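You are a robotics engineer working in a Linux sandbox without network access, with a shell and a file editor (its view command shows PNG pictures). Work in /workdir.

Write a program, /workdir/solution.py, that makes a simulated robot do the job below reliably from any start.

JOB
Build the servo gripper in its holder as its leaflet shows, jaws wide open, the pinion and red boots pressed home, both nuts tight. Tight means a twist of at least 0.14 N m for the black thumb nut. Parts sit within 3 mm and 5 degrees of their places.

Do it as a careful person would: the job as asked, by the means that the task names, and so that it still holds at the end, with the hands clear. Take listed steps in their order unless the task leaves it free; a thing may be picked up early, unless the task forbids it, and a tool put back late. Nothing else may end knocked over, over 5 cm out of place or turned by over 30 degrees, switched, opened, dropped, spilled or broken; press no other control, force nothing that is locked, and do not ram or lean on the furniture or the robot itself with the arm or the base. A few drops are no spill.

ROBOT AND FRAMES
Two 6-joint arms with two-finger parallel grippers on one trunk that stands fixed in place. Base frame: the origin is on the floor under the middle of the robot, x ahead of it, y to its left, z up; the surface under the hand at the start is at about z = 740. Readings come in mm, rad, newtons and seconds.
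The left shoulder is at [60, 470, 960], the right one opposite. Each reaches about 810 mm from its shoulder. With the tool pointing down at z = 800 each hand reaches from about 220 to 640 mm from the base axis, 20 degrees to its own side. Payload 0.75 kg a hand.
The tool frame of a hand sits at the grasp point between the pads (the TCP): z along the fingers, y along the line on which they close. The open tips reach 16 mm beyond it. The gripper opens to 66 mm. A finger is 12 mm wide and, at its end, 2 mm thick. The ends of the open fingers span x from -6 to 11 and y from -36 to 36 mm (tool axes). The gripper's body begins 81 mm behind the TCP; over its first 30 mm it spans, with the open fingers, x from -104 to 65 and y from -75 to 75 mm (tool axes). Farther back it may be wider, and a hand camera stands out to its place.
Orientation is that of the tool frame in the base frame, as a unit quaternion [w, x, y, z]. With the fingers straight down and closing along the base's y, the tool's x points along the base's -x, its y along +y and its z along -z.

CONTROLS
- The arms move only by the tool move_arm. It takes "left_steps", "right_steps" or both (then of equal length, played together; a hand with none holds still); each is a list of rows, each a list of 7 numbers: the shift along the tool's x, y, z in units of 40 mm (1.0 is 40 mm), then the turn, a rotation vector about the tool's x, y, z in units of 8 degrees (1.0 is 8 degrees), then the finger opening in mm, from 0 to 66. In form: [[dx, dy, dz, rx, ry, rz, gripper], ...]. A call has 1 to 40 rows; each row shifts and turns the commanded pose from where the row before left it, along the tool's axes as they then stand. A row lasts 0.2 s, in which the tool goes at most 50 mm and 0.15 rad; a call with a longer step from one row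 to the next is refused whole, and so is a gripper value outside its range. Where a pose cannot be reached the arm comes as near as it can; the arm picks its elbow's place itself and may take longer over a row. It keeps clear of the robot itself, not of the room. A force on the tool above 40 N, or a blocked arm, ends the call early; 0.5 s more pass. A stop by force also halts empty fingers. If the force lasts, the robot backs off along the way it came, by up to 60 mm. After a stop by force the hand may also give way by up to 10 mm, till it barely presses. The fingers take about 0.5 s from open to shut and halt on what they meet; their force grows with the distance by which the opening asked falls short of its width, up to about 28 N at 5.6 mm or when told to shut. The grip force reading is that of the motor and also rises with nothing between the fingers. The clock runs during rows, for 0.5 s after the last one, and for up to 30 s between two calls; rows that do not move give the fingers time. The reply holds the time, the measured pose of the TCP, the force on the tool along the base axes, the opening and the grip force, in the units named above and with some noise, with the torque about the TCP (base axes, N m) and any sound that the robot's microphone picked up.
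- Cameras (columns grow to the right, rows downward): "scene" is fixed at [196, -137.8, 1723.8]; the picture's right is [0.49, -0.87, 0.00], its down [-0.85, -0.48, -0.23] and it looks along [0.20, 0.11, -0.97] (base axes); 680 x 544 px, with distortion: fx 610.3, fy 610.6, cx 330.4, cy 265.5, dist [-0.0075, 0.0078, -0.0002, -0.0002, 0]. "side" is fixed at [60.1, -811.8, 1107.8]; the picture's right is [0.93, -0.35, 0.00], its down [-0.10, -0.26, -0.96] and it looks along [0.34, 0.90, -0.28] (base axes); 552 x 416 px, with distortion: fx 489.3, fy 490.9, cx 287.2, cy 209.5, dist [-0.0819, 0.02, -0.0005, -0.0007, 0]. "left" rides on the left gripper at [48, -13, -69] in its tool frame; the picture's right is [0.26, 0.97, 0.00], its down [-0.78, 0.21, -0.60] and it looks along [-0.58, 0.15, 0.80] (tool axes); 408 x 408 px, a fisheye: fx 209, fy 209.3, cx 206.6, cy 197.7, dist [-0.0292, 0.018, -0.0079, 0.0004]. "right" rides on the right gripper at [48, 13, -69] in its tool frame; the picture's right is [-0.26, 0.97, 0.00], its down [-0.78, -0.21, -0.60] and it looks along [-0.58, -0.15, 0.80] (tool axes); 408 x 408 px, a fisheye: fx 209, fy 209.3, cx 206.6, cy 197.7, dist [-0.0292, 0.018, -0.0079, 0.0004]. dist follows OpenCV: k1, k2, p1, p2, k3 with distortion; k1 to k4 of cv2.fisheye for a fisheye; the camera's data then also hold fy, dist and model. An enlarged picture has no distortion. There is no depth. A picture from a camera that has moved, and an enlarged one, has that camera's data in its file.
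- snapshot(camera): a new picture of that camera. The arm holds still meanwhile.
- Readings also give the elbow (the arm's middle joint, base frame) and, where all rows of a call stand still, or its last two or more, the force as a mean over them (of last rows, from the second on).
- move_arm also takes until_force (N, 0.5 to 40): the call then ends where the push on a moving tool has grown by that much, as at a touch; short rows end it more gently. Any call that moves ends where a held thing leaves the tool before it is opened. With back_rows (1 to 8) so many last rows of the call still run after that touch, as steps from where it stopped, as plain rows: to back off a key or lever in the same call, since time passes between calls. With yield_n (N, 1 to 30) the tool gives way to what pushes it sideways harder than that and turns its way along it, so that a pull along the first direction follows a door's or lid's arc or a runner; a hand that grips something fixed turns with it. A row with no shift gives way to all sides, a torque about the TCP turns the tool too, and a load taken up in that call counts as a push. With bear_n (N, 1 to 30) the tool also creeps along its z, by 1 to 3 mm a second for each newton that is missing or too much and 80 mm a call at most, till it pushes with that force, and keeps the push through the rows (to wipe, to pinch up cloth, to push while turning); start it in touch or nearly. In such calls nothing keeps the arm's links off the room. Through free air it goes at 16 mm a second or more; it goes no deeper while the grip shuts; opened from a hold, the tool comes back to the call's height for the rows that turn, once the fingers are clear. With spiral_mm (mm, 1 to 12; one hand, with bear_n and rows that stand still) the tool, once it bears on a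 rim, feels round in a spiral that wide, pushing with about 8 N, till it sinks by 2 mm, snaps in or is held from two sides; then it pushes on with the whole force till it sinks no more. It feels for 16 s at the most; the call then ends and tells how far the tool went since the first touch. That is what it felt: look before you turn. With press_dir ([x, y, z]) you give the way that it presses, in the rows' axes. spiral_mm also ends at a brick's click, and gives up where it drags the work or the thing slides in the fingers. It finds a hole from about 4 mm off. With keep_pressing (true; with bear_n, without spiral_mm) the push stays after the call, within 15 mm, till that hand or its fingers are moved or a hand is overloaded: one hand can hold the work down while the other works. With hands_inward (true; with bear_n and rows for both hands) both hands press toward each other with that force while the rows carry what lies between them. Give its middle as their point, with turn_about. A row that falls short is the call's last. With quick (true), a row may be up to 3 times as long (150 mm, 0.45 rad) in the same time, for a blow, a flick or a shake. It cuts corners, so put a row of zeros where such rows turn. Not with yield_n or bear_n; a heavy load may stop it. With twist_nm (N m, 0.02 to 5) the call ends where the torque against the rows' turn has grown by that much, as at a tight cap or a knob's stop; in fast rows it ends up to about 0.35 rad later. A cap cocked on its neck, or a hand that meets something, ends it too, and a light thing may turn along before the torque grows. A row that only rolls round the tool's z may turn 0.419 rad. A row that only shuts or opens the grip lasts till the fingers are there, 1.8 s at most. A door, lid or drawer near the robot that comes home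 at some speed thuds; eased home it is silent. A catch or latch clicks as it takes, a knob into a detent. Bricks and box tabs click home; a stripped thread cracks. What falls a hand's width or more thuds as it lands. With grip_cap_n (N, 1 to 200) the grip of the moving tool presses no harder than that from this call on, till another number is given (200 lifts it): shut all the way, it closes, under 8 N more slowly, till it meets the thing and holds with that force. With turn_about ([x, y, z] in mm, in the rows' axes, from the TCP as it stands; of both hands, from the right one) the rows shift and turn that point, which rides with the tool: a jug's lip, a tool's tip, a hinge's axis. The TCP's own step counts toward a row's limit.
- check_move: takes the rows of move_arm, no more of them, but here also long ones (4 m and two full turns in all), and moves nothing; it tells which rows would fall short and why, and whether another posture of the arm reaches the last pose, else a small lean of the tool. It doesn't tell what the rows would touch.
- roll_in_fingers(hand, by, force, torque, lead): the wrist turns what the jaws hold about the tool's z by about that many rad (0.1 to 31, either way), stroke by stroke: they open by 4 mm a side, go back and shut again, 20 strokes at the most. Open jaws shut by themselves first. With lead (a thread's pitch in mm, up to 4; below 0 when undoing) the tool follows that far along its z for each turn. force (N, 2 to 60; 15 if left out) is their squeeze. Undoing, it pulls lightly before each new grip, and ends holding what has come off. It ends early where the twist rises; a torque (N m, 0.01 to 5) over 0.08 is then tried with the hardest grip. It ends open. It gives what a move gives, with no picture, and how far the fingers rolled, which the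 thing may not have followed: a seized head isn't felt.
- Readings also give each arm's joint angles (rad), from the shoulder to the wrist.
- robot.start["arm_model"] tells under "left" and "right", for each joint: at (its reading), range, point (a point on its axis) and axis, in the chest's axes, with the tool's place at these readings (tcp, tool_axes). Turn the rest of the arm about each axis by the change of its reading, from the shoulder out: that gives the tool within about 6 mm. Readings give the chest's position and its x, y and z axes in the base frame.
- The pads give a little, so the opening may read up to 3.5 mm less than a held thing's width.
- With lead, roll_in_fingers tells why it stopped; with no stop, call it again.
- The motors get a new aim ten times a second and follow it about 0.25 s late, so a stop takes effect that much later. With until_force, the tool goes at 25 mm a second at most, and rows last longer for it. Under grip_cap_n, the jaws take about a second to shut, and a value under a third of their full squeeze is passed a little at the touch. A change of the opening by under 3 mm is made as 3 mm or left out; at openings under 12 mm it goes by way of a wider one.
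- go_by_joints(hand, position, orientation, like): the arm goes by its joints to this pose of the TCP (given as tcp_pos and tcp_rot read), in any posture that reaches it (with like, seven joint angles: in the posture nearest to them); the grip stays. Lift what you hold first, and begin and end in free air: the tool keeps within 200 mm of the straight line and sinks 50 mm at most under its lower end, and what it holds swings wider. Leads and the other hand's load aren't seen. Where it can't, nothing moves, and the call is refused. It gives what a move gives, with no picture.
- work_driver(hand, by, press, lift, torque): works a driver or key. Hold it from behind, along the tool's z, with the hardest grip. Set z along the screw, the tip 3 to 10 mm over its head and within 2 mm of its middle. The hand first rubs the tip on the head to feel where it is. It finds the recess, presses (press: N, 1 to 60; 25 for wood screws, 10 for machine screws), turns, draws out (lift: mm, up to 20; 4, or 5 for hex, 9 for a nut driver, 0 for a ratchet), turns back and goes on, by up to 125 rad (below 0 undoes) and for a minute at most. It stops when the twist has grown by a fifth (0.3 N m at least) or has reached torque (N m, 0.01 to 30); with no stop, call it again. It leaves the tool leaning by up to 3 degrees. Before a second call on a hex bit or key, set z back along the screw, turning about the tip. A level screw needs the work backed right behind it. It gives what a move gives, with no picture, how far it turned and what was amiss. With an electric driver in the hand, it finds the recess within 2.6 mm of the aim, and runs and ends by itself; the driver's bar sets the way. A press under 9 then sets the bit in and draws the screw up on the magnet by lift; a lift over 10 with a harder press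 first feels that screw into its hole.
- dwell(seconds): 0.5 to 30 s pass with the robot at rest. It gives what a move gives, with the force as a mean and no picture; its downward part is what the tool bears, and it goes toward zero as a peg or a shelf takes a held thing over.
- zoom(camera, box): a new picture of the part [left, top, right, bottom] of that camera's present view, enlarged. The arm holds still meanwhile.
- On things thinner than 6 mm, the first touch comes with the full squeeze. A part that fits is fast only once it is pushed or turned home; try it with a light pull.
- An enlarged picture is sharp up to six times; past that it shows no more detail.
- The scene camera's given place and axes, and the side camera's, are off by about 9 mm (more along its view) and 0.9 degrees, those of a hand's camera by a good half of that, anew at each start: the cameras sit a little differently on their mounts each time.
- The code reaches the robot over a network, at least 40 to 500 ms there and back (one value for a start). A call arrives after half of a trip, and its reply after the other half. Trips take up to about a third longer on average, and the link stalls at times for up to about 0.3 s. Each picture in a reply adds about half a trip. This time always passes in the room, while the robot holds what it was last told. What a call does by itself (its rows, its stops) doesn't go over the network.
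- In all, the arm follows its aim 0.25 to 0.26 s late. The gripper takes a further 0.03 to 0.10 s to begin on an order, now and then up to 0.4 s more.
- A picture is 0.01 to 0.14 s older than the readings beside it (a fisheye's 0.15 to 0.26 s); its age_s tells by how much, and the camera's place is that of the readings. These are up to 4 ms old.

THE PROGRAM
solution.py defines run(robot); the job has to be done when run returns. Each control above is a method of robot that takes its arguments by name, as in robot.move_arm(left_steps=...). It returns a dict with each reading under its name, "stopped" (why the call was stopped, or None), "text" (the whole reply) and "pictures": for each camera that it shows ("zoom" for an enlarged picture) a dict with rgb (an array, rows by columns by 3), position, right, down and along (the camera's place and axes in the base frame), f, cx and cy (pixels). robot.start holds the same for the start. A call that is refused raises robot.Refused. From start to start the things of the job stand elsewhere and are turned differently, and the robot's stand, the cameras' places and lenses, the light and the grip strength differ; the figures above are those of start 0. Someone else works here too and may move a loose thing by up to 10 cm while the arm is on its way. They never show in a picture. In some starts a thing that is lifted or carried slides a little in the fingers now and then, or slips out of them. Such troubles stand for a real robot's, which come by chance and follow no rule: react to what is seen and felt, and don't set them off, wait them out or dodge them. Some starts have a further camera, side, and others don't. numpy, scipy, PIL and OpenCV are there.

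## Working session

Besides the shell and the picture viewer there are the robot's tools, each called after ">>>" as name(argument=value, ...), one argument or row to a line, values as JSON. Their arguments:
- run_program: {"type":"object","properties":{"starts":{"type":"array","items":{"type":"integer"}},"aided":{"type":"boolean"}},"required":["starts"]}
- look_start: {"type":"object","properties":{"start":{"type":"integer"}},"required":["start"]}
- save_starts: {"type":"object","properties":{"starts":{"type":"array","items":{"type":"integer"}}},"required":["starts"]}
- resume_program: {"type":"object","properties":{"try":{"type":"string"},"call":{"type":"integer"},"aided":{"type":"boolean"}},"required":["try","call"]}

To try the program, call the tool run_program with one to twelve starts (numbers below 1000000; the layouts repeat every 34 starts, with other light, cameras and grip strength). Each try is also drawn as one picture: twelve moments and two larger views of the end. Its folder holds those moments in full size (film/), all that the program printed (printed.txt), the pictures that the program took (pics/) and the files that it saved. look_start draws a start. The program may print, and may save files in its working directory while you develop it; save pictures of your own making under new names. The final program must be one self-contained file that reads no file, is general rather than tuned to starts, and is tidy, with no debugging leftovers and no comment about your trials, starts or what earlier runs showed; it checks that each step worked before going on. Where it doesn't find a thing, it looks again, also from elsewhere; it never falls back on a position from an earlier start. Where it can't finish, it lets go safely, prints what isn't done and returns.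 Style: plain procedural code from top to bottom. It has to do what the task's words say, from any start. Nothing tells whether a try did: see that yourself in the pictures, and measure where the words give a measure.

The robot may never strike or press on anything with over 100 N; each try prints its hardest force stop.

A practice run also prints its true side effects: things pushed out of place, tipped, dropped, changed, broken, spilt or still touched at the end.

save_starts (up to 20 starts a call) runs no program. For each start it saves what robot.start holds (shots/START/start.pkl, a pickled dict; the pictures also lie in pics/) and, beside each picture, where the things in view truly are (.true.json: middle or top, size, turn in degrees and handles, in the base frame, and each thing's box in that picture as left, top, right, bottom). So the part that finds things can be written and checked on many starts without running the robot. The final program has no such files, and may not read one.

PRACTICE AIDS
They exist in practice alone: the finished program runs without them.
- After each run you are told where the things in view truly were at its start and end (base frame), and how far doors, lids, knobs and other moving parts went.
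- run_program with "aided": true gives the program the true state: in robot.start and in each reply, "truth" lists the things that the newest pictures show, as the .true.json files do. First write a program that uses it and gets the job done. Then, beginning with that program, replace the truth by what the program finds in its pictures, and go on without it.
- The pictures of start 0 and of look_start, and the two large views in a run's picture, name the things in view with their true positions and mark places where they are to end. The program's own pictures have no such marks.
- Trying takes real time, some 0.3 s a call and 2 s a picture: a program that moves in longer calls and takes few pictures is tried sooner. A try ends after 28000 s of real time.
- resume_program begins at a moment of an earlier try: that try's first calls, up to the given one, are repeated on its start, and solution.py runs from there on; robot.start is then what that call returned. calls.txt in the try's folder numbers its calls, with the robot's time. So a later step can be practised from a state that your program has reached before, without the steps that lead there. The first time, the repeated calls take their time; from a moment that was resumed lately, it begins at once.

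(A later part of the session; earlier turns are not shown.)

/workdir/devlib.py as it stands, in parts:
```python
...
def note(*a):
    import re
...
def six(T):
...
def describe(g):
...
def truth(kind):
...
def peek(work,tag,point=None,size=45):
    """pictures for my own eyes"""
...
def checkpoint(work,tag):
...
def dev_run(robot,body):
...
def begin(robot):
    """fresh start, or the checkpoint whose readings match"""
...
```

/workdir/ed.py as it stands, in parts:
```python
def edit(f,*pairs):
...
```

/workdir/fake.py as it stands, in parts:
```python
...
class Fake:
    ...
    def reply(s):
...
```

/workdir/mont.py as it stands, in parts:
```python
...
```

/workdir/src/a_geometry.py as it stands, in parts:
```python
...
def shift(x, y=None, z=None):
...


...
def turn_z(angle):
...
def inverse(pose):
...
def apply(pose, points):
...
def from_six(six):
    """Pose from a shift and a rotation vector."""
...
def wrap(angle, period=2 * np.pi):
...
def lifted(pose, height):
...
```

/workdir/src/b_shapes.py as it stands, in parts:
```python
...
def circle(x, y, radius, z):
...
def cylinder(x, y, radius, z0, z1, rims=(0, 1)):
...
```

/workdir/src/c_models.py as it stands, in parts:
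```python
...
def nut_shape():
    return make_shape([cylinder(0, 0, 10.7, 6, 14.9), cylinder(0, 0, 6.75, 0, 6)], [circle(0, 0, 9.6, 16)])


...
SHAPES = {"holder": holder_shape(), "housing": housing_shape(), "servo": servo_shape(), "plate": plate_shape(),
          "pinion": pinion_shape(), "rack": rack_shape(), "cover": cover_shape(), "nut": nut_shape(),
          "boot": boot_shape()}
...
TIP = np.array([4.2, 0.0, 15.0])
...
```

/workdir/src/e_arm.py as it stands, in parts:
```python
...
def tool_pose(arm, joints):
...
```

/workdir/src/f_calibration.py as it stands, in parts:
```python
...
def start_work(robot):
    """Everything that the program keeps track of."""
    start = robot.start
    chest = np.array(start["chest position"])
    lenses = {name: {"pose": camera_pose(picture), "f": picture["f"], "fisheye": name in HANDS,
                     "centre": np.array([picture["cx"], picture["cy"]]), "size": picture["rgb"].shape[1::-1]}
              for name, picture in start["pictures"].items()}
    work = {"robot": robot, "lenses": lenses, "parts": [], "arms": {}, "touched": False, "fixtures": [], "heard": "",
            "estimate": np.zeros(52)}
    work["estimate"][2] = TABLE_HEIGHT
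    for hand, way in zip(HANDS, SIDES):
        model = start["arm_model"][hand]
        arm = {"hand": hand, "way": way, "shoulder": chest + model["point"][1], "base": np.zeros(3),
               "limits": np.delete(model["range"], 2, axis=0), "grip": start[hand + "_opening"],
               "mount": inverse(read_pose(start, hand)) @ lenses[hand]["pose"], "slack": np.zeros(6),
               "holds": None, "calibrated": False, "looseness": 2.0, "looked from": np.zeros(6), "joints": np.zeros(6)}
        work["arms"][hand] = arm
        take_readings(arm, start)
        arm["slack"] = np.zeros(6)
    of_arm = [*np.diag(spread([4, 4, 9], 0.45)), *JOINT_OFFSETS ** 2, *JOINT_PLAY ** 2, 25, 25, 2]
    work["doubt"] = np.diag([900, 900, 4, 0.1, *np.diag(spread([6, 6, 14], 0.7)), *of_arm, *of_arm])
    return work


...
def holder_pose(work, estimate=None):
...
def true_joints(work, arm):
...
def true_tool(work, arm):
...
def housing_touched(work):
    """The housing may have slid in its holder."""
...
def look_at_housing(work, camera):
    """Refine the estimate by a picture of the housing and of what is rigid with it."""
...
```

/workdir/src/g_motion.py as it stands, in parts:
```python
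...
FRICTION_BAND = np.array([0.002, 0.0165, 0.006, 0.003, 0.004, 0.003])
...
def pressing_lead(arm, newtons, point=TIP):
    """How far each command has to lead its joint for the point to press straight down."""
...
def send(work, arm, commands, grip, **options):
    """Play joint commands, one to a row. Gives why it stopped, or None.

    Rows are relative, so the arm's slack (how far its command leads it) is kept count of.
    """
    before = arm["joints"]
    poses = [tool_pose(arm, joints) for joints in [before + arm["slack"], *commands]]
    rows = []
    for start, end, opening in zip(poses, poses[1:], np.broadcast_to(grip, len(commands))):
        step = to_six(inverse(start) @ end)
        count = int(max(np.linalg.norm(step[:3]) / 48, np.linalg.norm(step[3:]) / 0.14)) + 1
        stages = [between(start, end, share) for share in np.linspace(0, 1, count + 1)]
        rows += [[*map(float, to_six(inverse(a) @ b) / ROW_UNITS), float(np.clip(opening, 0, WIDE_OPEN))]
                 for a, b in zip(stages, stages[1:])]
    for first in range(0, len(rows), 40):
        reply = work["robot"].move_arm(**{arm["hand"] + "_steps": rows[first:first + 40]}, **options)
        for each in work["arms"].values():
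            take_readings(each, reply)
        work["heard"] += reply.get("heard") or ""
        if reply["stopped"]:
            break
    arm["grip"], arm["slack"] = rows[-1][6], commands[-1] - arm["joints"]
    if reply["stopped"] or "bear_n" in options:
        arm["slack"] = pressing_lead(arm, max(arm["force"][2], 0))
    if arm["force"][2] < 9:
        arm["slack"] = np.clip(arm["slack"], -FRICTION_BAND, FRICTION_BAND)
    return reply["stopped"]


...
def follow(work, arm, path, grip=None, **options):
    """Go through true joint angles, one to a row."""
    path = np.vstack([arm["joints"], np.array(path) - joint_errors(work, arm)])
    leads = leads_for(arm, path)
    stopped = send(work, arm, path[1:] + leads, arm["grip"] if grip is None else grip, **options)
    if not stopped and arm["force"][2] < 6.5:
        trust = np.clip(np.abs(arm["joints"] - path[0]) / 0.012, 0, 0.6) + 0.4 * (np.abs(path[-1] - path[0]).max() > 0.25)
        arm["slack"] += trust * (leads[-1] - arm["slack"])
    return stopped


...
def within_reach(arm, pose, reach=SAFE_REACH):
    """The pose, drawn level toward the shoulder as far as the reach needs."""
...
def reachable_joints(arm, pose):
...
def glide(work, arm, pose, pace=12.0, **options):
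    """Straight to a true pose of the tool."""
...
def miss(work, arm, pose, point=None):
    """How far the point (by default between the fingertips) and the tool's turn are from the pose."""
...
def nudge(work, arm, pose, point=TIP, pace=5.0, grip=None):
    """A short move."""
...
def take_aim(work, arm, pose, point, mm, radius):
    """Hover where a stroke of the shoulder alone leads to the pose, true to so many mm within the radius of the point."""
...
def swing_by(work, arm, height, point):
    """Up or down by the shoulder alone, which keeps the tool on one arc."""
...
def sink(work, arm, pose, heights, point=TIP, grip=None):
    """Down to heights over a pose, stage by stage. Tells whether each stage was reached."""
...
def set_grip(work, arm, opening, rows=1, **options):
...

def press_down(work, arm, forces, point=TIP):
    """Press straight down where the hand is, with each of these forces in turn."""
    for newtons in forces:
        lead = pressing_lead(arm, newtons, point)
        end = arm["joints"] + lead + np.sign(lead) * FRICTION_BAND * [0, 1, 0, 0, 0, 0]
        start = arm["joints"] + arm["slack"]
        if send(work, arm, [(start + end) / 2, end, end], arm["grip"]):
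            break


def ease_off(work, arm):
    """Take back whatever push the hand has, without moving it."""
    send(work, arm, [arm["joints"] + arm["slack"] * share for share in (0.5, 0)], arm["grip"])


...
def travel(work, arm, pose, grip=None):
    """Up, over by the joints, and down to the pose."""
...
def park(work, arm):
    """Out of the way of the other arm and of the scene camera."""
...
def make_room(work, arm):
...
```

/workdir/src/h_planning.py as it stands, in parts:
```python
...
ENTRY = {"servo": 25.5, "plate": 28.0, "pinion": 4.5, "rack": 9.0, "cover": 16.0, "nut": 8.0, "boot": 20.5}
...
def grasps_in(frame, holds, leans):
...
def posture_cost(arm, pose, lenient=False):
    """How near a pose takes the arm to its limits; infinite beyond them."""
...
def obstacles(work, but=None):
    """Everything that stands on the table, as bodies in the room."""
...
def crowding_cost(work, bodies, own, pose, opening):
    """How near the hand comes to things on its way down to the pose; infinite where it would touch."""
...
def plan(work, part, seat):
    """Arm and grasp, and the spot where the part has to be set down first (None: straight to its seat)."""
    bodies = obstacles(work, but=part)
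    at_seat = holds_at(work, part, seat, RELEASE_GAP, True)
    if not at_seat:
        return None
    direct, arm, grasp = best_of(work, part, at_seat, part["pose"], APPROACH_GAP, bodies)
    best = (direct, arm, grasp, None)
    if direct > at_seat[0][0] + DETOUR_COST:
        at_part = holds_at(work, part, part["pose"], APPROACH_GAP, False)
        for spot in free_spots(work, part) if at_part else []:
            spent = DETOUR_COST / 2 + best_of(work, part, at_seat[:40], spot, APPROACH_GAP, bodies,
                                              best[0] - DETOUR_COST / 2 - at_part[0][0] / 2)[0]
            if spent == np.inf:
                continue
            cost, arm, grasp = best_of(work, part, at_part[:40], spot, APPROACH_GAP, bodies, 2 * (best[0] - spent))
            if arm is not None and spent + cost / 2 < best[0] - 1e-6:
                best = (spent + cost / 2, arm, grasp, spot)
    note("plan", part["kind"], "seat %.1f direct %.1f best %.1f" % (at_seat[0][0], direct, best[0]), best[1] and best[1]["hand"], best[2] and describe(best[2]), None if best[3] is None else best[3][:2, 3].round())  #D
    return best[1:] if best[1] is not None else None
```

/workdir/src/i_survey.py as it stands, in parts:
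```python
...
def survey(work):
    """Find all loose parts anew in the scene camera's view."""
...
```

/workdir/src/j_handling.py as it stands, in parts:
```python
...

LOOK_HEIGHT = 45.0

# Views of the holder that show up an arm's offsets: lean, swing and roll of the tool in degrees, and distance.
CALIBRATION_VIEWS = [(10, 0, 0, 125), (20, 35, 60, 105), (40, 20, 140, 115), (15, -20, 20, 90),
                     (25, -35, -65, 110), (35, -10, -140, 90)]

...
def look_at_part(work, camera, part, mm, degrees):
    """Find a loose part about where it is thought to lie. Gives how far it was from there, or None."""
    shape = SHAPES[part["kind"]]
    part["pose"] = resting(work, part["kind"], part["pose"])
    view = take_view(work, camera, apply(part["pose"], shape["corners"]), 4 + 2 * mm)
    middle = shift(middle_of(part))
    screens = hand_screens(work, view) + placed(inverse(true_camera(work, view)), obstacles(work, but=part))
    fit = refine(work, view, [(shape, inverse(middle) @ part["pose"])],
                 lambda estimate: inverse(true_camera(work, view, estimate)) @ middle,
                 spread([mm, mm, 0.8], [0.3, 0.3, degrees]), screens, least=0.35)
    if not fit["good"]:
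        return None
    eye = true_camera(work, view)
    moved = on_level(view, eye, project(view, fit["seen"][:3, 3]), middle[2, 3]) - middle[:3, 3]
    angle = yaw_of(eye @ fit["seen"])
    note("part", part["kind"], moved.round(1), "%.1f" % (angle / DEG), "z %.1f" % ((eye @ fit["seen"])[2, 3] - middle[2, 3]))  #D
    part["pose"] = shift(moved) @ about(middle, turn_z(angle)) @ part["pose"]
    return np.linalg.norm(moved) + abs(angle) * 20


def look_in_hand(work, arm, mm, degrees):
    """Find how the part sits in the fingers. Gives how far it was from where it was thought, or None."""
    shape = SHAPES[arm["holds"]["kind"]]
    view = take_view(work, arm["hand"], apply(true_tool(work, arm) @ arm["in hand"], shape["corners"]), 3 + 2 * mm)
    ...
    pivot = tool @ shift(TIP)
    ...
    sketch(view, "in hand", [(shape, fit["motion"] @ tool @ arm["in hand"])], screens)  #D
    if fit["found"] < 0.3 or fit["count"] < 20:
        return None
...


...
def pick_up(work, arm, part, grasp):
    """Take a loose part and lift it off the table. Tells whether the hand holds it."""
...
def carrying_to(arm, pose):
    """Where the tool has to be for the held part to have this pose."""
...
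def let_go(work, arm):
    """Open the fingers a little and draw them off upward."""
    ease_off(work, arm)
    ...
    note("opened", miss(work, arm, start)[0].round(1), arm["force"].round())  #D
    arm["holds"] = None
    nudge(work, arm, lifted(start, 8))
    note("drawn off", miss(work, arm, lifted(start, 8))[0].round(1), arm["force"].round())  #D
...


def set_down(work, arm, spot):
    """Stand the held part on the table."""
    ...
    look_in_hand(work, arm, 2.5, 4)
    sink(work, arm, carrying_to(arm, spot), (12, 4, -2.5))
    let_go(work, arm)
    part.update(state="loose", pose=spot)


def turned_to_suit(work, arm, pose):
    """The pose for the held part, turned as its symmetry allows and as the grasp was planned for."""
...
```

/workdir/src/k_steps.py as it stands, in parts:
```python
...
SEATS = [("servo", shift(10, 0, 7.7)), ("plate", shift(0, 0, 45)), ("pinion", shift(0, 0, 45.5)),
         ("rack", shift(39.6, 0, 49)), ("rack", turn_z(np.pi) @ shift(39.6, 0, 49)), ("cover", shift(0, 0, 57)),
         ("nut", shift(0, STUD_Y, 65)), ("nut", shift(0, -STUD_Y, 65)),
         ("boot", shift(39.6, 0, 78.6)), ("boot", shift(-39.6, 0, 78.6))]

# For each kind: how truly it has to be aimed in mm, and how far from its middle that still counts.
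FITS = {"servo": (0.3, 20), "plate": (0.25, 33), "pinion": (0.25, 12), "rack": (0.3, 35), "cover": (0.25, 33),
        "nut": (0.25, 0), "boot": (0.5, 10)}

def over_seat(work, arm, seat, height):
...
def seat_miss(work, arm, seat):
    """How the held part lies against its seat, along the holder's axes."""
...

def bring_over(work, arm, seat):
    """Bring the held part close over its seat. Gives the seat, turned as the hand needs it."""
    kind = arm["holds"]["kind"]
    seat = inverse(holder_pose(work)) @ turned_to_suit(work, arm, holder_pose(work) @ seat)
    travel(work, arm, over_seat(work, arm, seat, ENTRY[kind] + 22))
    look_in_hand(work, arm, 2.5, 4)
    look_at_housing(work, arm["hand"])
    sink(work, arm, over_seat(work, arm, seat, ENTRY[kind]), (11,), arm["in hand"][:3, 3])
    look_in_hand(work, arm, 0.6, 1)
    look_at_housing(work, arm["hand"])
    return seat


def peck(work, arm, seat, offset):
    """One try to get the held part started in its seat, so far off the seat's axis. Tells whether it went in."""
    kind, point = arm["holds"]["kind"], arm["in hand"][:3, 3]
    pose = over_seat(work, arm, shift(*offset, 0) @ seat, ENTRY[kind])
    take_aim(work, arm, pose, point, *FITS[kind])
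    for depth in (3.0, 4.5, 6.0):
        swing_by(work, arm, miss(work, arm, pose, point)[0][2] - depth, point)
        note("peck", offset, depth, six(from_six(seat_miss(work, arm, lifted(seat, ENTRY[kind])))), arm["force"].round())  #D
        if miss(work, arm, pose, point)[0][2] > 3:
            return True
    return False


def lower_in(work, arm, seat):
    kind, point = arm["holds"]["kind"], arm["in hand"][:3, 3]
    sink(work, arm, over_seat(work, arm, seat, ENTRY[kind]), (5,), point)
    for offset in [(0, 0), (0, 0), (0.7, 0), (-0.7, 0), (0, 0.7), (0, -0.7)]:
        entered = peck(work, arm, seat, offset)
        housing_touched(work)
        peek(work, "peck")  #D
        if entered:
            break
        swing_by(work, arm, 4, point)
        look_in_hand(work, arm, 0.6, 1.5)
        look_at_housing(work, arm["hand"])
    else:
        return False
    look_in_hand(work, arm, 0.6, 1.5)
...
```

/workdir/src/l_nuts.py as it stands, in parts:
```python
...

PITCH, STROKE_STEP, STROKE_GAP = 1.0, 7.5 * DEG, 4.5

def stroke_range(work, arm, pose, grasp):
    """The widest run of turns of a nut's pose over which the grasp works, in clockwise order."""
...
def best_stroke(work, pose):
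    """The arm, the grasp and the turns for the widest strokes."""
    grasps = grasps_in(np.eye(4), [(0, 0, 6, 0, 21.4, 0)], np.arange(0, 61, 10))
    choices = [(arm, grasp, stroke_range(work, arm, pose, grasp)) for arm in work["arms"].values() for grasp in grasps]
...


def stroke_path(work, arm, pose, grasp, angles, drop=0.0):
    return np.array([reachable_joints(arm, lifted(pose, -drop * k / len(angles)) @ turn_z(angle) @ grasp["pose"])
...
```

```bash
cd /workdir; grep -v 'cal miss\|  try\| try\|candid\|fixt\|CHECK' runs/022_start3/log.txt | tail -110 | cut -c1-260; ls runs/022_start3 runs/022_start3/dbg | head -80
```

```text
0 0 RESUMED /workdir/runs/021_start3/state_341.pkl
341 0 plan nut seat 0.4 direct 0.4 best 0.4 left at [0. 0. 10.] z [0.42 0. -0.91] x [0.91 0. 0.42] None
344 431 refine left found 0.46 n 103 surprise 0.4 [0.5 1.1 -0.1 -0.1 -0.2 -0. ]
344 431 part nut [0.3 1.2 0. ] 0.0 z -0.1
346 434 sink 14 [0.5 -1.1 0.1] [0.1 -0.6 -0.1] [-4. 4. 3.]
347 435 sink 5 [-0.8 -0.6 0.4] [0.3 -0.1 0. ] [-2. 2. 4.]
348 436 sink 0 [-0.9 -0.3 -1.2] [0.4 -0. -0.1] [-1. 1. 4.]
349 436 refine left found 0.33 n 102 surprise 0.5 [0.1 -0.1 -0.3 -0.2 -0.1 0. ]
350 437 gripped 20.5 21.4 [([304.0, 151.0, 748.0], -122.0, 0, [740.0, 756.0]), ([453.0, 76.0, 748.0], 27.0, 0, [740.0, 756.0])]
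350 437 slip [-1.2 -1.4 -0.1 0.8 -0.1 0.2]
352 439 in hand found 0.34 n 85 [0.2 -0. 0.3 0.5 0.7 0.2]
356 453 in hand found 0.38 n 85 [-0.2 0.1 0.1 -0.4 -1.2 -0.2]
357 453 refine left found 0.26 n 226 surprise 0.7 [0.7 0.4 0.9 0.1 -0.1 -0. ]
358 454 sink 11 [0.8 0.1 -0.2] [-0.8 -1.6 0.3] [1. -1. 4.]
359 454 in hand found 0.35 n 85 [0.1 0. -0.1 0. 0.1 0. ]
360 454 refine left found 0.22 n 233 surprise 1.2 [0.9 0.3 1.1 0.1 -0.2 -0. ]
361 456 sink 5 [-0.4 1.3 -2.3] [-0.5 -1.3 0.2] [-3. 2. 5.]
361 456  aim [0.98 0.42] [-0.5 -1.3 0.2] h 7.3
362 457  aim [-1.14 1.24] [-0.5 -0.5 1. ] h 6.9
363 458  aim [-0.97 1.14] [-0.6 -0.4 1.1] h 6.8
364 458  aim [-0.76 1.01] [-1. -0.1 1.8] h 6.6
365 459  aim [0.34 0.47] [-1.2 -0.4 2. ] h 6.8
366 460  aim [0.78 -0. ] [-1.3 -0.5 2.1] h 6.5
367 461  aim [-0.46 -5.56] [-2.4 -0.7 2.1] h 1.7
368 462  aim [-0.08 0.28] [-0.8 -0.7 2.1] h 3.1
369 463 peck (0, 0) 3.0 [0.3 0.3 -1.6 -0.8 1. -2.2] [-4. 3. 6.]
370 464 peck (0, 0) 4.5 [0.4 0.4 -1.7 -1. 0.7 -2.3] [-12. 8. 8.]
371 465 peck (0, 0) 6.0 [0.5 0.8 -1.7 -1.1 0.6 -2.3] [-15. 10. 11.]
371 465 [([304.0, 151.0, 748.0], -122.0, 0, [740.0, 756.0]), ([569.0, 95.0, 820.0], -33.0, 0, [812.0, 828.0])]
373 465 in hand found 0.37 n 86 [0.6 -0.2 -1. -0. 1.4 -0. ]
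374 465 refine left found 0.19 n 233 surprise 6.1 [0.6 3.2 1.3 0.5 -0.2 0.1]
374 465 [0.7 1.1 7.5 -0.4 -0.7 -2.3]
376 467 opened [0.5 -0.2 0.1] [-7. 4. 1.]
377 468 drawn off [1.7 -1.7 7.9] [16. -9. -5.]
378 470 [([304.0, 151.0, 748.0], -122.0, 0, [740.0, 756.0]), ([569.0, 95.0, 820.0], -33.0, 0, [812.0, 828.0])]
379 470 [('l', 10, 7.5), ('l', 20, 112.5), ('l', 20, 45.0), ('l', 30, 127.5), ('l', 30, 60.0), ('l', 40, 67.5), ('l', 40, 45.0), ('l', 50, 15.0), ('l', 50, 15.0), ('r', 60, 7.5)]
379 470 left at [0. 0. 9.] z [0.5 0. -0.87] x [-0.87 0. -0.5 ] [442.5 322.5]
381 476 refine left found 0.27 n 362 surprise 11.3 [0.2 0.3 0. 0. 0.2 -1. ]
382 477 sink 12 [-0.3 0.2 1.4] [-0.5 0. -0.1] [-15. 15. 1.]
383 478 sink 4 [-0. 0.1 -0.7] [-0.5 -0.1 -0.2] [-9. 9. 3.]
384 479 sink 0 [-0.2 0.7 -2.1] [-0.6 -0.1 0. ] [-0. 1. 3.]
386 482 turn 0 20.5 [0. 0.6 -2.6] [13. -12. -4.] [0.3 0.18 0.05] [([304.0, 151.0, 748.0], -122.0, 0, [740.0, 756.0]), ([568.0, 95.0, 820.0], -77.0, 0, [812.0, 828.0])]
387 483 turn 0 20.5 [-1.1 0.5 -2.2] [-13. 7. 6.] [0.06 -0.38 0.09] [([304.0, 151.0, 748.0], -122.0, 0, [740.0, 756.0]), ([569.0, 95.0, 820.0], -115.0, 1, [811.0, 828.0])]
388 485 turn 0 20.5 [-0.7 0.9 -2.3] [-14. 7. 5.] [-0.11 -0.28 0.14] [([304.0, 151.0, 748.0], -122.0, 0, [740.0, 756.0]), ([568.0, 95.0, 819.0], -152.0, 0, [811.0, 827.0])]
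390 489 TEXT stopped in row 13 (left hand): the force on the tool passed its limit at 40 N (the readings are from after the stop); the commanded pose is now the measured one
390 489 back [6. -9.3 2.5] [([304.0, 151.0, 748.0], -122.0, 0, [740.0, 756.0]), ([570.0, 94.0, 820.0], -162.0, 2, [812.0, 829.0])]
391 491 TEXT stopped in row 2 (left hand): the held thing left the tool; the commanded pose is now the measured one
392 493 turn 1 0.0 [0.6 1.3 -1.3] [12. -11. -4.] [0.19 0.14 0.02] [([304.0, 151.0, 748.0], -122.0, 0, [740.0, 756.0]), ([584.0, 94.0, 819.0], -145.0, 14, [808.0, 831.0])]
393 495 turn 1 0.0 [1.3 1.8 2.1] [-13. 8. 2.] [-0.04 -0.26 0.07] [([304.0, 151.0, 748.0], -122.0, 0, [740.0, 756.0]), ([581.0, 94.0, 820.0], -145.0, 12, [809.0, 831.0])]
394 497 turn 1 0.0 [-1.3 -0.4 0. ] [-20. 10. 1.] [-0.09 -0.2 0.17] [([304.0, 151.0, 748.0], -122.0, 0, [740.0, 756.0]), ([582.0, 95.0, 820.0], -145.0, 13, [809.0, 831.0])]
396 501 back [-0.3 0.1 0.9] [([304.0, 151.0, 748.0], -122.0, 0, [740.0, 756.0]), ([568.0, 95.0, 819.0], -144.0, 0, [811.0, 827.0])]
398 504 turn 2 20.5 [0.6 -0.3 -0.7] [15. -13. -5.] [0.26 0.1 0.05] [([304.0, 151.0, 748.0], -122.0, 0, [740.0, 756.0]), ([567.0, 96.0, 820.0], 171.0, 0, [812.0, 828.0])]
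399 506 turn 2 20.5 [-0.1 0.5 -0.3] [-12. 6. 1.] [0.08 -0.39 0.13] [([304.0, 151.0, 748.0], -122.0, 0, [740.0, 756.0]), ([568.0, 95.0, 819.0], 133.0, 0, [811.0, 827.0])]
400 508 turn 2 20.5 [-0.4 1.4 -0.7] [-19. 9. 1.] [-0.21 -0.3 0.17] [([304.0, 151.0, 748.0], -122.0, 0, [740.0, 756.0]), ([568.0, 95.0, 819.0], 96.0, 0, [811.0, 827.0])]
402 513 back [-0.4 -2.1 1.1] [([304.0, 151.0, 748.0], -122.0, 0, [740.0, 756.0]), ([568.0, 95.0, 819.0], 96.0, 0, [811.0, 827.0])]
404 516 turn 3 20.5 [0.3 -0.3 0.5] [15. -13. -6.] [0.3 0.15 0.04] [([304.0, 151.0, 748.0], -122.0, 0, [740.0, 756.0]), ([567.0, 96.0, 820.0], 52.0, 1, [812.0, 828.0])]
405 517 turn 3 20.5 [0.3 0.1 0.6] [-13. 6. -1.] [0.01 -0.31 0.08] [([304.0, 151.0, 748.0], -122.0, 0, [740.0, 756.0]), ([567.0, 96.0, 820.0], 14.0, 1, [811.0, 828.0])]
406 519 turn 3 20.5 [0. 0.5 0.4] [-18. 9. 0.] [0.01 -0.33 0.13] [([304.0, 151.0, 748.0], -122.0, 0, [740.0, 756.0]), ([568.0, 96.0, 819.0], -23.0, 1, [811.0, 828.0])]
408 524 back [-1.3 0.9 -2.1] [([304.0, 151.0, 748.0], -122.0, 0, [740.0, 756.0]), ([568.0, 95.0, 819.0], -23.0, 0, [811.0, 827.0])]
410 527 turn 4 20.5 [-0.2 0.1 -2.7] [16. -13. -4.] [0.27 0.08 0.03] [([304.0, 151.0, 748.0], -122.0, 0, [740.0, 756.0]), ([567.0, 96.0, 819.0], -69.0, 0, [811.0, 827.0])]
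411 529 turn 4 20.5 [-0.2 1. -2.6] [-11. 5. 2.] [0.05 -0.4 0.09] [([304.0, 151.0, 748.0], -122.0, 0, [740.0, 756.0]), ([568.0, 95.0, 819.0], -107.0, 0, [811.0, 827.0])]
412 530 turn 4 20.5 [-0.5 1.9 -2.5] [-16. 7. 5.] [0.04 -0.29 0.15] [([304.0, 151.0, 748.0], -122.0, 0, [740.0, 756.0]), ([568.0, 95.0, 818.0], -144.0, 0, [810.0, 827.0])]
414 535 back [1.1 -3.4 6.5] [([304.0, 151.0, 748.0], -122.0, 0, [740.0, 756.0]), ([568.0, 95.0, 819.0], -139.0, 0, [811.0, 827.0])]
416 538 turn 5 20.7 [1.7 -1.5 4.5] [15. -12. -6.] [0.29 0.13 0.07] [([304.0, 151.0, 748.0], -122.0, 0, [740.0, 756.0]), ([567.0, 97.0, 820.0], 174.0, 1, [812.0, 828.0])]
417 540 turn 5 20.7 [-0.1 -1.4 2.9] [-14. 8. 0.] [-0.01 -0.31 0.08] [([304.0, 151.0, 748.0], -122.0, 0, [740.0, 756.0]), ([568.0, 97.0, 822.0], 136.0, 2, [813.0, 830.0])]
418 541 turn 5 20.7 [-0.9 0.1 -0.2] [-20. 9. -1.] [0.11 -0.25 0.17] [([304.0, 151.0, 748.0], -122.0, 0, [740.0, 756.0]), ([569.0, 95.0, 824.0], 98.0, 1, [816.0, 833.0])]
420 546 back [-0. 2.1 -4.8] [([304.0, 151.0, 748.0], -122.0, 0, [740.0, 756.0]), ([568.0, 95.0, 818.0], 99.0, 0, [810.0, 826.0])]
422 549 turn 6 20.1 [-0.7 0.7 -5.3] [10. -9. -1.] [0.27 0.22 0.07] [([304.0, 151.0, 748.0], -122.0, 0, [740.0, 756.0]), ([569.0, 94.0, 818.0], 54.0, 0, [810.0, 826.0])]
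423 550 turn 6 20.1 [-1.7 1.1 -5. ] [-13. 8. 8.] [0.05 -0.3 0.09] [([304.0, 151.0, 748.0], -122.0, 0, [740.0, 756.0]), ([570.0, 94.0, 818.0], 16.0, 1, [810.0, 826.0])]
424 552 turn 6 20.1 [-1.8 1.2 -5.2] [-16. 8. 8.] [0.03 -0.32 0.16] [([304.0, 151.0, 748.0], -122.0, 0, [740.0, 756.0]), ([570.0, 94.0, 818.0], -21.0, 1, [810.0, 826.0])]
426 557 back [2.6 -1. 11.5] [([304.0, 151.0, 748.0], -122.0, 0, [740.0, 756.0]), ([568.0, 95.0, 818.0], -4.0, 0, [810.0, 826.0])]
428 561 turn 7 20.5 [2.5 -1.8 8.8] [15. -12. -6.] [0.23 0.18 0.03] [([304.0, 151.0, 748.0], -122.0, 0, [740.0, 756.0]), ([567.0, 97.0, 819.0], -50.0, 1, [811.0, 827.0])]
429 562 turn 7 20.5 [0.7 -2.7 3.4] [-12. 6. -1.] [0.09 -0.24 0.05] [([304.0, 151.0, 748.0], -122.0, 0, [740.0, 756.0]), ([568.0, 97.0, 824.0], -88.0, 2, [816.0, 833.0])]
430 564 turn 7 20.5 [-0.6 0.6 0.1] [-19. 9. -2.] [0.09 -0.25 0.12] [([304.0, 151.0, 748.0], -122.0, 0, [740.0, 756.0]), ([568.0, 94.0, 827.0], -125.0, 1, [819.0, 835.0])]
432 569 back [-0.6 2.4 -5.5] [([304.0, 151.0, 748.0], -122.0, 0, [740.0, 756.0]), ([568.0, 95.0, 818.0], -125.0, 0, [810.0, 826.0])]
433 569 END cpu 3
runs/022_start3:
calls.txt
dbg
film
film.png
log.txt
pics
printed.txt
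rec.pkl
solution.py
state_374.pkl
state_433.pkl

runs/022_start3/dbg:
0344_001_refine.jpg
0349_002_refine.jpg
0352_003_in_hand.jpg
0356_004_in_hand.jpg
0357_005_refine.jpg
0359_006_in_hand.jpg
0360_007_refine.jpg
0372_008_peek_pecked.jpg
0373_009_in_hand.jpg
0374_010_refine.jpg
0379_011_peek_let_go.jpg
0381_012_refine.jpg
0433_013_peek_turned.jpg
```

```bash
cd /workdir; d=runs/022_start3/dbg; python mont.py v/a.png 4 420 $d/0344* $d/0349* $d/0356* $d/0360* $d/0372* $d/0379* $d/0381* $d/0433*
```

```text
(no output)
```

View /workdir/v/a.png

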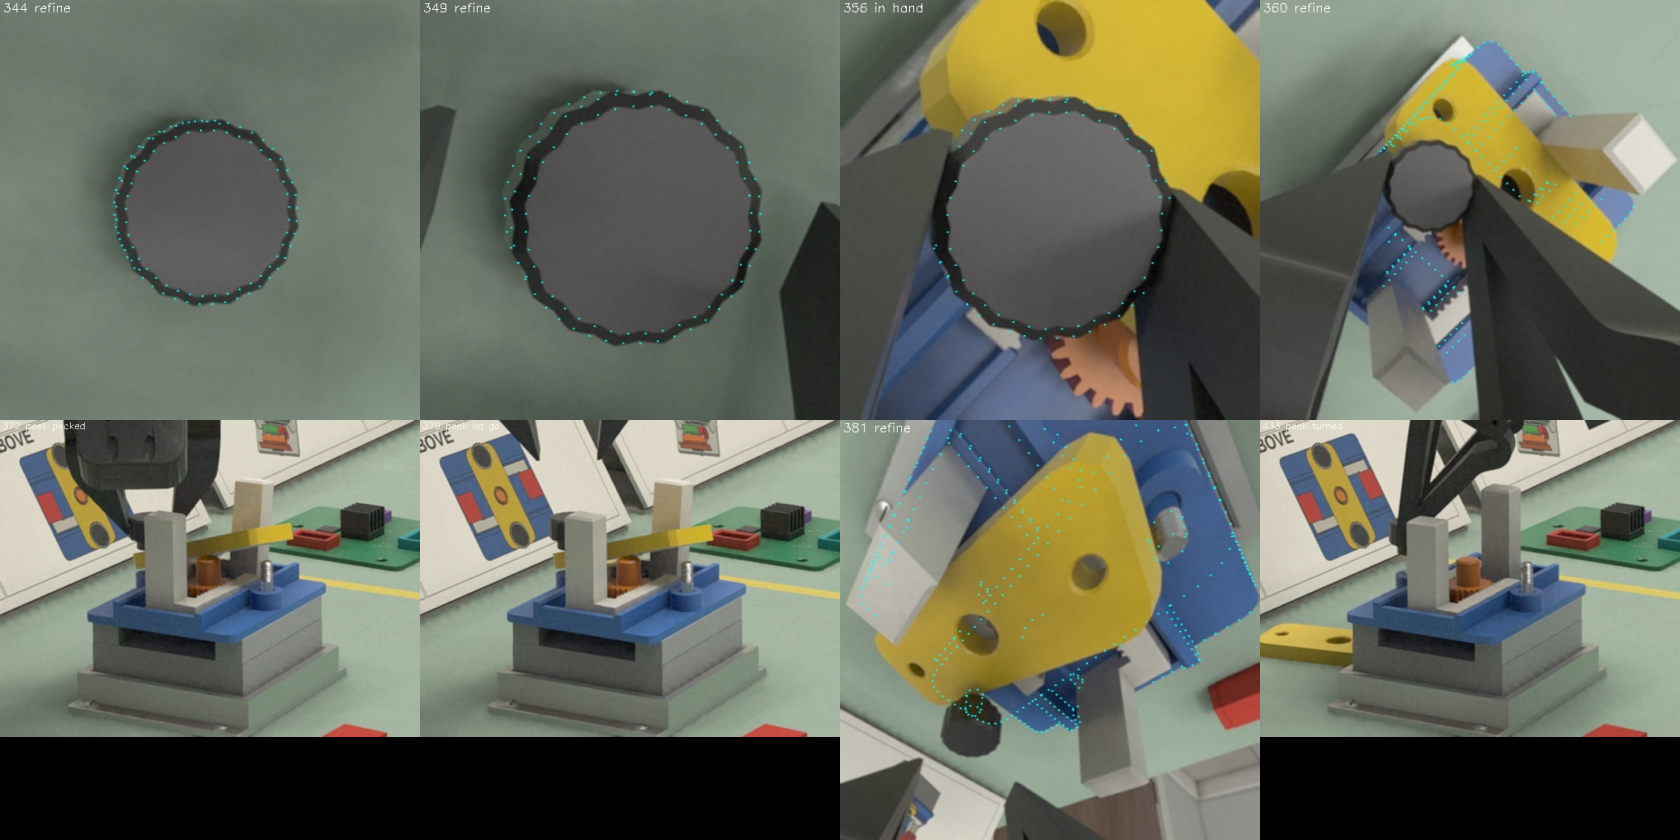

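```bash
cd /workdir; cp -r src /tmp/src_bak1; cat > /tmp/e1.py <<'EOF'
from ed import edit
edit('src/f_calibration.py',
 ('''"holds": None, "calibrated": False, "looseness": 2.0,''','''"holds": None, "bound": False, "calibrated": False, "looseness": 2.0,'''))
edit('src/g_motion.py',
 ('''    Rows are relative, so the arm's slack (how far its command leads it) is kept count of.
''','''    Rows are relative, so the arm's slack (how far its command leads it) is kept count of.
    Unless the hand is bound by what it touches, the slack lies within the friction band.
'''),
 ('''    if reply["stopped"] or "bear_n" in options:''','''    if reply["stopped"]:'''),
 ('''    if arm["force"][2] < 9:
        arm["slack"] = np.clip''','''    if arm["force"][2] < 9 and not arm["bound"]:
        arm["slack"] = np.clip'''),
 ('''    if not stopped and arm["force"][2] < 6.5:''','''    if not stopped and arm["force"][2] < 6.5 and not arm["bound"]:'''),
 (('def press_down','def ease_off'),'''def press_down(work, arm, newtons, point):
    """Press straight down where the hand is."""
    arm["bound"] = True
    lead = pressing_lead(arm, newtons, point)
    start, end = arm["joints"] + arm["slack"], arm["joints"] + lead + np.sign(lead) * FRICTION_BAND * [0, 1, 0, 0, 0, 0]
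    return send(work, arm, [(start + end) / 2, end, end], arm["grip"])


'''),
)
edit('src/c_models.py',
 ('''[cylinder(0, 0, 10.7, 6, 14.9), cylinder(0, 0, 6.75, 0, 6)], [circle(0, 0, 9.6, 16)])''','''[cylinder(0, 0, 10.7, 7, 14.9, rims=(1,)), cylinder(0, 0, 6.75, 0, 7, rims=(0,))], [circle(0, 0, 9.6, 16)])'''))
edit('src/j_handling.py',
 ('''LOOK_HEIGHT = 45.0
''','''LOOK_HEIGHT = 45.0

# The share of a kind's edges that a picture has to show; a nut's knurled rim is not in its shape.
EDGES_NEEDED = {kind: 0.33 for kind in SHAPES} | {"nut": 0.22}
'''),
 ('screens, least=0.35)','screens, EDGES_NEEDED[part["kind"]])'),
 ('if fit["found"] < 0.3 or','if fit["found"] < EDGES_NEEDED[arm["holds"]["kind"]] or'),
 ('''    arm["holds"] = None
    nudge''','''    arm.update(holds=None, bound=False)
    nudge'''),
 ('''    sink(work, arm, carrying_to(arm, spot), (12, 4, -2.5))
''','''    sink(work, arm, carrying_to(arm, spot), (12, 4))
    arm["bound"] = True
    sink(work, arm, carrying_to(arm, spot), (-2.5,))
'''))
edit('src/h_planning.py',
 ('''    return best[1:] if best[1] is not None else None''','''    return best if best[1] is not None else None'''))
edit('src/k_steps.py',
 (('def bring_over',None),'''def bring_over(work, arm, seat):
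    """Bring the held part close over its seat. Gives the seat, turned as the hand needs it."""
    kind, pose = arm["holds"]["kind"], holder_pose(work) @ seat
    angles = stroke_range(work, arm, pose, arm["grasp"]) if kind == "nut" else []
    pose = pose @ turn_z(angles[len(angles) // 4]) if len(angles) else turned_to_suit(work, arm, pose)
    seat = inverse(holder_pose(work)) @ pose
    travel(work, arm, over_seat(work, arm, seat, ENTRY[kind] + 22))
    look_in_hand(work, arm, 2.5, 4)
    look_at_housing(work, arm["hand"])
    sink(work, arm, over_seat(work, arm, seat, ENTRY[kind]), (11,), arm["in hand"][:3, 3])
    look_in_hand(work, arm, 0.6, 1)
    look_at_housing(work, arm["hand"])
    return seat


def peck(work, arm, seat, offset):
    """One try to get the held part started in its seat, so far off the seat's axis. Tells whether it went in."""
    kind, point = arm["holds"]["kind"], arm["in hand"][:3, 3]
    pose = over_seat(work, arm, shift(*offset, 0) @ seat, ENTRY[kind])
    take_aim(work, arm, pose, point, *FITS[kind])
    arm["bound"] = True
    for depth in (3.5, 6.5, 10.0):
        swing_by(work, arm, miss(work, arm, pose, point)[0][2] - depth, point)
        note("peck", offset, depth, six(from_six(seat_miss(work, arm, lifted(seat, ENTRY[kind])))), arm["force"].round())  #D
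        if miss(work, arm, pose, point)[0][2] > 3:
            return True
        if kind == "nut" and depth > 5:
            return True
    return False


def lower_in(work, arm, seat):
    kind, point = arm["holds"]["kind"], arm["in hand"][:3, 3]
    sink(work, arm, over_seat(work, arm, seat, ENTRY[kind]), (5,), point)
    for offset in [(0, 0), (0, 0), (0.7, 0), (-0.7, 0), (0, 0.7), (0, -0.7)]:
        entered = peck(work, arm, seat, offset)
        housing_touched(work)
        peek(work, "peck")  #D
        if entered:
            break
        swing_by(work, arm, 4, point)
        arm["bound"] = False
        look_in_hand(work, arm, 0.6, 1.5)
        look_at_housing(work, arm["hand"])
    else:
        return False
    look_in_hand(work, arm, 0.6, 1.5)
    look_at_housing(work, arm["hand"])
    note("entered", six(from_six(seat_miss(work, arm, seat))))  #D
    if kind == "nut":
        return True
    sink(work, arm, over_seat(work, arm, seat, 0), np.arange(seat_miss(work, arm, seat)[2] - 5, -6, -5), point)
    note("lowered", six(from_six(seat_miss(work, arm, seat))), arm["force"])  #D
    return seat_miss(work, arm, seat)[2] < 1.5 or kind in PRESSED


def press_till_snap(work, arm, point, forces):
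    """Press harder and harder till a snap is heard."""
    for newtons in forces:
        if "snap" in work["heard"] or press_down(work, arm, newtons, point):
            break
        note("pressed", newtons, apply(inverse(holder_pose(work)) @ true_tool(work, arm), point).round(1), arm["force"], repr(work["heard"]))  #D
    return "snap" in work["heard"]


def push_home(work, part):
    """Press a part that stands on its seat home with the shut fingertips."""
    top = holder_pose(work) @ part["seat"] @ shift(0, 0, SHAPES[part["kind"]]["high"][2])
    bodies = obstacles(work, but=part)
    own = (SHAPES[part["kind"]], lifted(holder_pose(work) @ part["seat"], -2))
    choices = [(posture_cost(arm, pose) + grasp["cost"], arm, pose) for arm in work["arms"].values()
               for grasp in grasps_in(np.eye(4), [(0, 0, 0, a, 0, 0) for a in range(0, 360, 20)], np.arange(0, 51, 10))
               for pose in [top @ grasp["pose"]]]
    choices.sort(key=lambda choice: choice[0])
    _, arm, pose = min([(cost + crowding_cost(work, bodies, own, pose, 0), arm, pose) for cost, arm, pose in choices[:40]], key=lambda choice: choice[0])
    make_room(work, arm)
    travel(work, arm, lifted(pose, 30), 0)
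    look_at_housing(work, arm["hand"])
    sink(work, arm, pose, (16, 8))
    arm["bound"] = True
    sink(work, arm, pose, (2, -2))
    home = press_till_snap(work, arm, TIP, (10, 15, 20, 24, 28, 31))
    peek(work, "pushed")  #D
    ease_off(work, arm)
    arm["bound"] = False
    glide(work, arm, within_reach(arm, lifted(pose, 35)), 8.0)
    return home


def fetch(work, kind, seat):
    """Get a part of that kind into a hand that can build it in. Gives the arm, or None."""
    for _ in range(7):
        parts = [part for part in work["parts"] if part["kind"] == kind and part["state"] == "loose" and part["pose"] is not None]
        plans = [(plan(work, part, holder_pose(work) @ seat), part) for part in parts]
        plans = [(*choice, part) for choice, part in plans if choice]
        if not plans:
            survey(work)
            continue
        _, arm, grasp, spot, part = min(plans, key=lambda choice: choice[0])
        if not pick_up(work, arm, part, grasp):
            note("PICK FAILED", kind, truth(kind))  #D
            if arm["holds"]:
                return None
            survey(work)
        elif spot is None:
            return arm
        else:
            set_down(work, arm, spot)
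    return None


def build_in(work, kind, seat):
    """One step of the leaflet. Tells whether the part is in its seat."""
    arm = fetch(work, kind, seat)
    if arm is None:
        return False
    part = arm["holds"]
    seat = bring_over(work, arm, seat)
    work["heard"] = ""
    if not lower_in(work, arm, seat):
        return False
    if kind in PRESSED:
        press_till_snap(work, arm, arm["in hand"][:3, 3], (8, 12, 16))
        look_in_hand(work, arm, 2, 3)
        note("after press", six(from_six(seat_miss(work, arm, seat))))  #D
    if kind == "nut":
        start_thread(work, arm, seat)
    let_go(work, arm)
    part.update(state="built", seat=seat)
    look_at_housing(work, arm["hand"])
    peek(work, "let go")  #D
    if kind in PRESSED and "snap" not in work["heard"]:
        return push_home(work, part)
    return tighten(work, part) if kind == "nut" else True


'''),
 ('''

# For each kind: how truly''','''PRESSED = ("pinion", "boot")

# For each kind: how truly'''))
edit('src/l_nuts.py',
 ('PITCH, STROKE_STEP, STROKE_GAP = 1.0, 7.5 * DEG, 4.5','PITCH, THREAD, STROKE_STEP, STROKE_GAP = 1.0, 7.0, 7.5 * DEG, 4.5'),
 ('[(0, 0, 6, 0, 21.4, 0)]','HOLDS["nut"]'),
 (('def stroke_path',None),'''def stroke_path(arm, pose, grasp, angles):
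    """Joint angles for the hand to follow the nut through these turns, down its thread."""
    return np.array([reachable_joints(arm, lifted(pose, (angle - angles[0]) * PITCH / (2 * np.pi)) @ turn_z(angle) @ grasp["pose"])
                     for angle in angles])


def start_thread(work, arm, seat):
    """Turn the nut that has just been set on its stud as far as the hand goes."""
    pose = holder_pose(work) @ lifted(seat, seat_miss(work, arm, seat)[2] - 3)
    angles = stroke_range(work, arm, pose, arm["grasp"])
    start = np.argmin(np.abs(wrap(angles[:len(angles) // 2 + 1]))) if len(angles) else 0
    angles = angles[start:start + 30]
    note("start thread", angles[[0, -1]] / DEG, truth("nut"))  #D
    follow(work, arm, stroke_path(arm, pose, {"pose": inverse(arm["in hand"])}, angles))
    note("started", arm["force"].round(), arm["torque"], truth("nut"))  #D


def tighten(work, part):
    seat = part["seat"]
    arm, grasp, angles = best_stroke(work, holder_pose(work) @ seat)
    angles = angles[max(len(angles) - 24, 0) // 2:][:24]
    note(arm["hand"], describe(grasp), angles[[0, -1]] / DEG)  #D
    make_room(work, arm)
    height, opening = THREAD - 0.5, grasp["width"] + 2 * STROKE_GAP

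    def start():
        return holder_pose(work) @ lifted(seat, height) @ turn_z(angles[0]) @ grasp["pose"]

    def mine():
        return min(truth("nut"), key=lambda t: np.linalg.norm(np.array(t[0]) - (holder_pose(work) @ seat)[:3, 3]))

    travel(work, arm, lifted(start(), 25), opening)
    look_at_housing(work, arm["hand"])
    sink(work, arm, start(), (12, 4, 0))
    stuck = 0
    for stroke in range(60):
        for _ in range(3):
            offset = miss(work, arm, start())[0]
            if np.abs(offset).max() < 1.6:
                break
            nudge(work, arm, start())
        arm["bound"] = True
        width = set_grip(work, arm, 0, 2)
        pose = holder_pose(work) @ lifted(seat, height - miss(work, arm, start())[0][2] - 1.5)
        path = stroke_path(arm, pose, grasp, angles)
        before = mine()
        pieces = np.array_split(path[1:], 1 if height > 1.6 else len(path) // 3)
        for piece in pieces:
            follow(work, arm, piece)
            nut = (holder_pose(work) @ seat)[:3, 3]
            twist = arm["torque"][2] + np.cross(tool_pose(arm, true_joints(work, arm))[:3, 3] - nut, arm["force"])[2] / 1000
            note("turn", stroke, width, "h %.1f" % height, miss(work, arm, tool_pose(arm, piece[-1]))[0].round(1), (miss(work, arm, tool_pose(arm, piece[-1]))[1] / DEG).round(1), arm["force"].round(), arm["torque"], "tw %.3f" % twist, mine(), arm["opening"])  #D
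        turned = wrap((before[1] - mine()[1]) * DEG - 1.5) + 1.5
        height = max(height - (angles[0] - angles[-1]) * PITCH / (2 * np.pi), 0)
        set_grip(work, arm, opening)
        arm["bound"] = False
        stuck += turned < 0.5 * (angles[0] - angles[-1])
        if stuck >= 2:
            break
        follow(work, arm, stroke_path(arm, holder_pose(work) @ lifted(seat, height), grasp, angles)[-2::-1])
        note("back", miss(work, arm, start())[0].round(1), arm["force"].round())  #D
    glide(work, arm, within_reach(arm, lifted(true_tool(work, arm), 30)), 6.0)
    peek(work, "tightened")  #D
    return True
'''))
EOF
python /tmp/e1.py
cat > solution.py <<'EOF'
import sys; sys.path.insert(0,'/workdir')
from base import *
import base
def run(robot): dev_run(robot,body)
def body(robot):
    work=base.begin(robot)
    done=sum(p['state']=='built' for p in work['parts'])
    for kind,seat in SEATS[done:]:
        ok=build_in(work,kind,seat)
        note('STEP',kind,ok,truth(kind),truth('holder'))
        checkpoint(work,'done '+kind)
        if not ok: return
    for a in work['arms'].values(): park(work,a)
EOF
grep -n "^def \|^SEATS\|^PRESSED" src/k_steps.py; sed -n 1,16p src/k_steps.py; timeout 500 python fake.py 14 2>&1 | tail -30; tail -5 /tmp/fake/log.txt | cut -c1-250
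```

```text
5:SEATS = [("servo", shift(10, 0, 7.7)), ("plate", shift(0, 0, 45)), ("pinion", shift(0, 0, 45.5)),
9:PRESSED = ("pinion", "boot")
16:def over_seat(work, arm, seat, height):
20:def seat_miss(work, arm, seat):
26:def bring_over(work, arm, seat):
41:def peck(work, arm, seat, offset):
57:def lower_in(work, arm, seat):
82:def press_till_snap(work, arm, point, forces):
91:def push_home(work, part):
115:def fetch(work, kind, seat):
137:def build_in(work, kind, seat):
# ---------------------------------------------------------------------------
# Building in
# ---------------------------------------------------------------------------

SEATS = [("servo", shift(10, 0, 7.7)), ("plate", shift(0, 0, 45)), ("pinion", shift(0, 0, 45.5)),
         ("rack", shift(39.6, 0, 49)), ("rack", turn_z(np.pi) @ shift(39.6, 0, 49)), ("cover", shift(0, 0, 57)),
         ("nut", shift(0, STUD_Y, 65)), ("nut", shift(0, -STUD_Y, 65)),
         ("boot", shift(39.6, 0, 78.6)), ("boot", shift(-39.6, 0, 78.6))]
PRESSED = ("pinion", "boot")

# For each kind: how truly it has to be aimed in mm, and how far from its middle that still counts.
FITS = {"servo": (0.3, 20), "plate": (0.25, 33), "pinion": (0.25, 12), "rack": (0.3, 35), "cover": (0.25, 33),
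        "nut": (0.25, 0), "boot": (0.5, 10)}


def over_seat(work, arm, seat, height):
149 192 pressed 28 [-50.1 -56.1 -65.8] [0 0 0] ''
150 193 pressed 31 [-66.4 -74.4 -100.5] [0 0 0] ''
153 201 STEP pinion False [([593.0, -17.0, 752.0], -53.0, 0, [740.0, 765.0]), ([593.0, -17.0, 752.0], -53.0, 0, [740.0, 765.0]), ([593.0, -17.0, 752.0], -53.0, 0, [740.0, 765.0]), ([593.0, -17.0, 752.0], -53.0, 0, [740.0, 765.0])] [([485.0, 95.0, 778
153 201 CHECKPOINT done pinion cpu 2
153 201 END cpu 2
```

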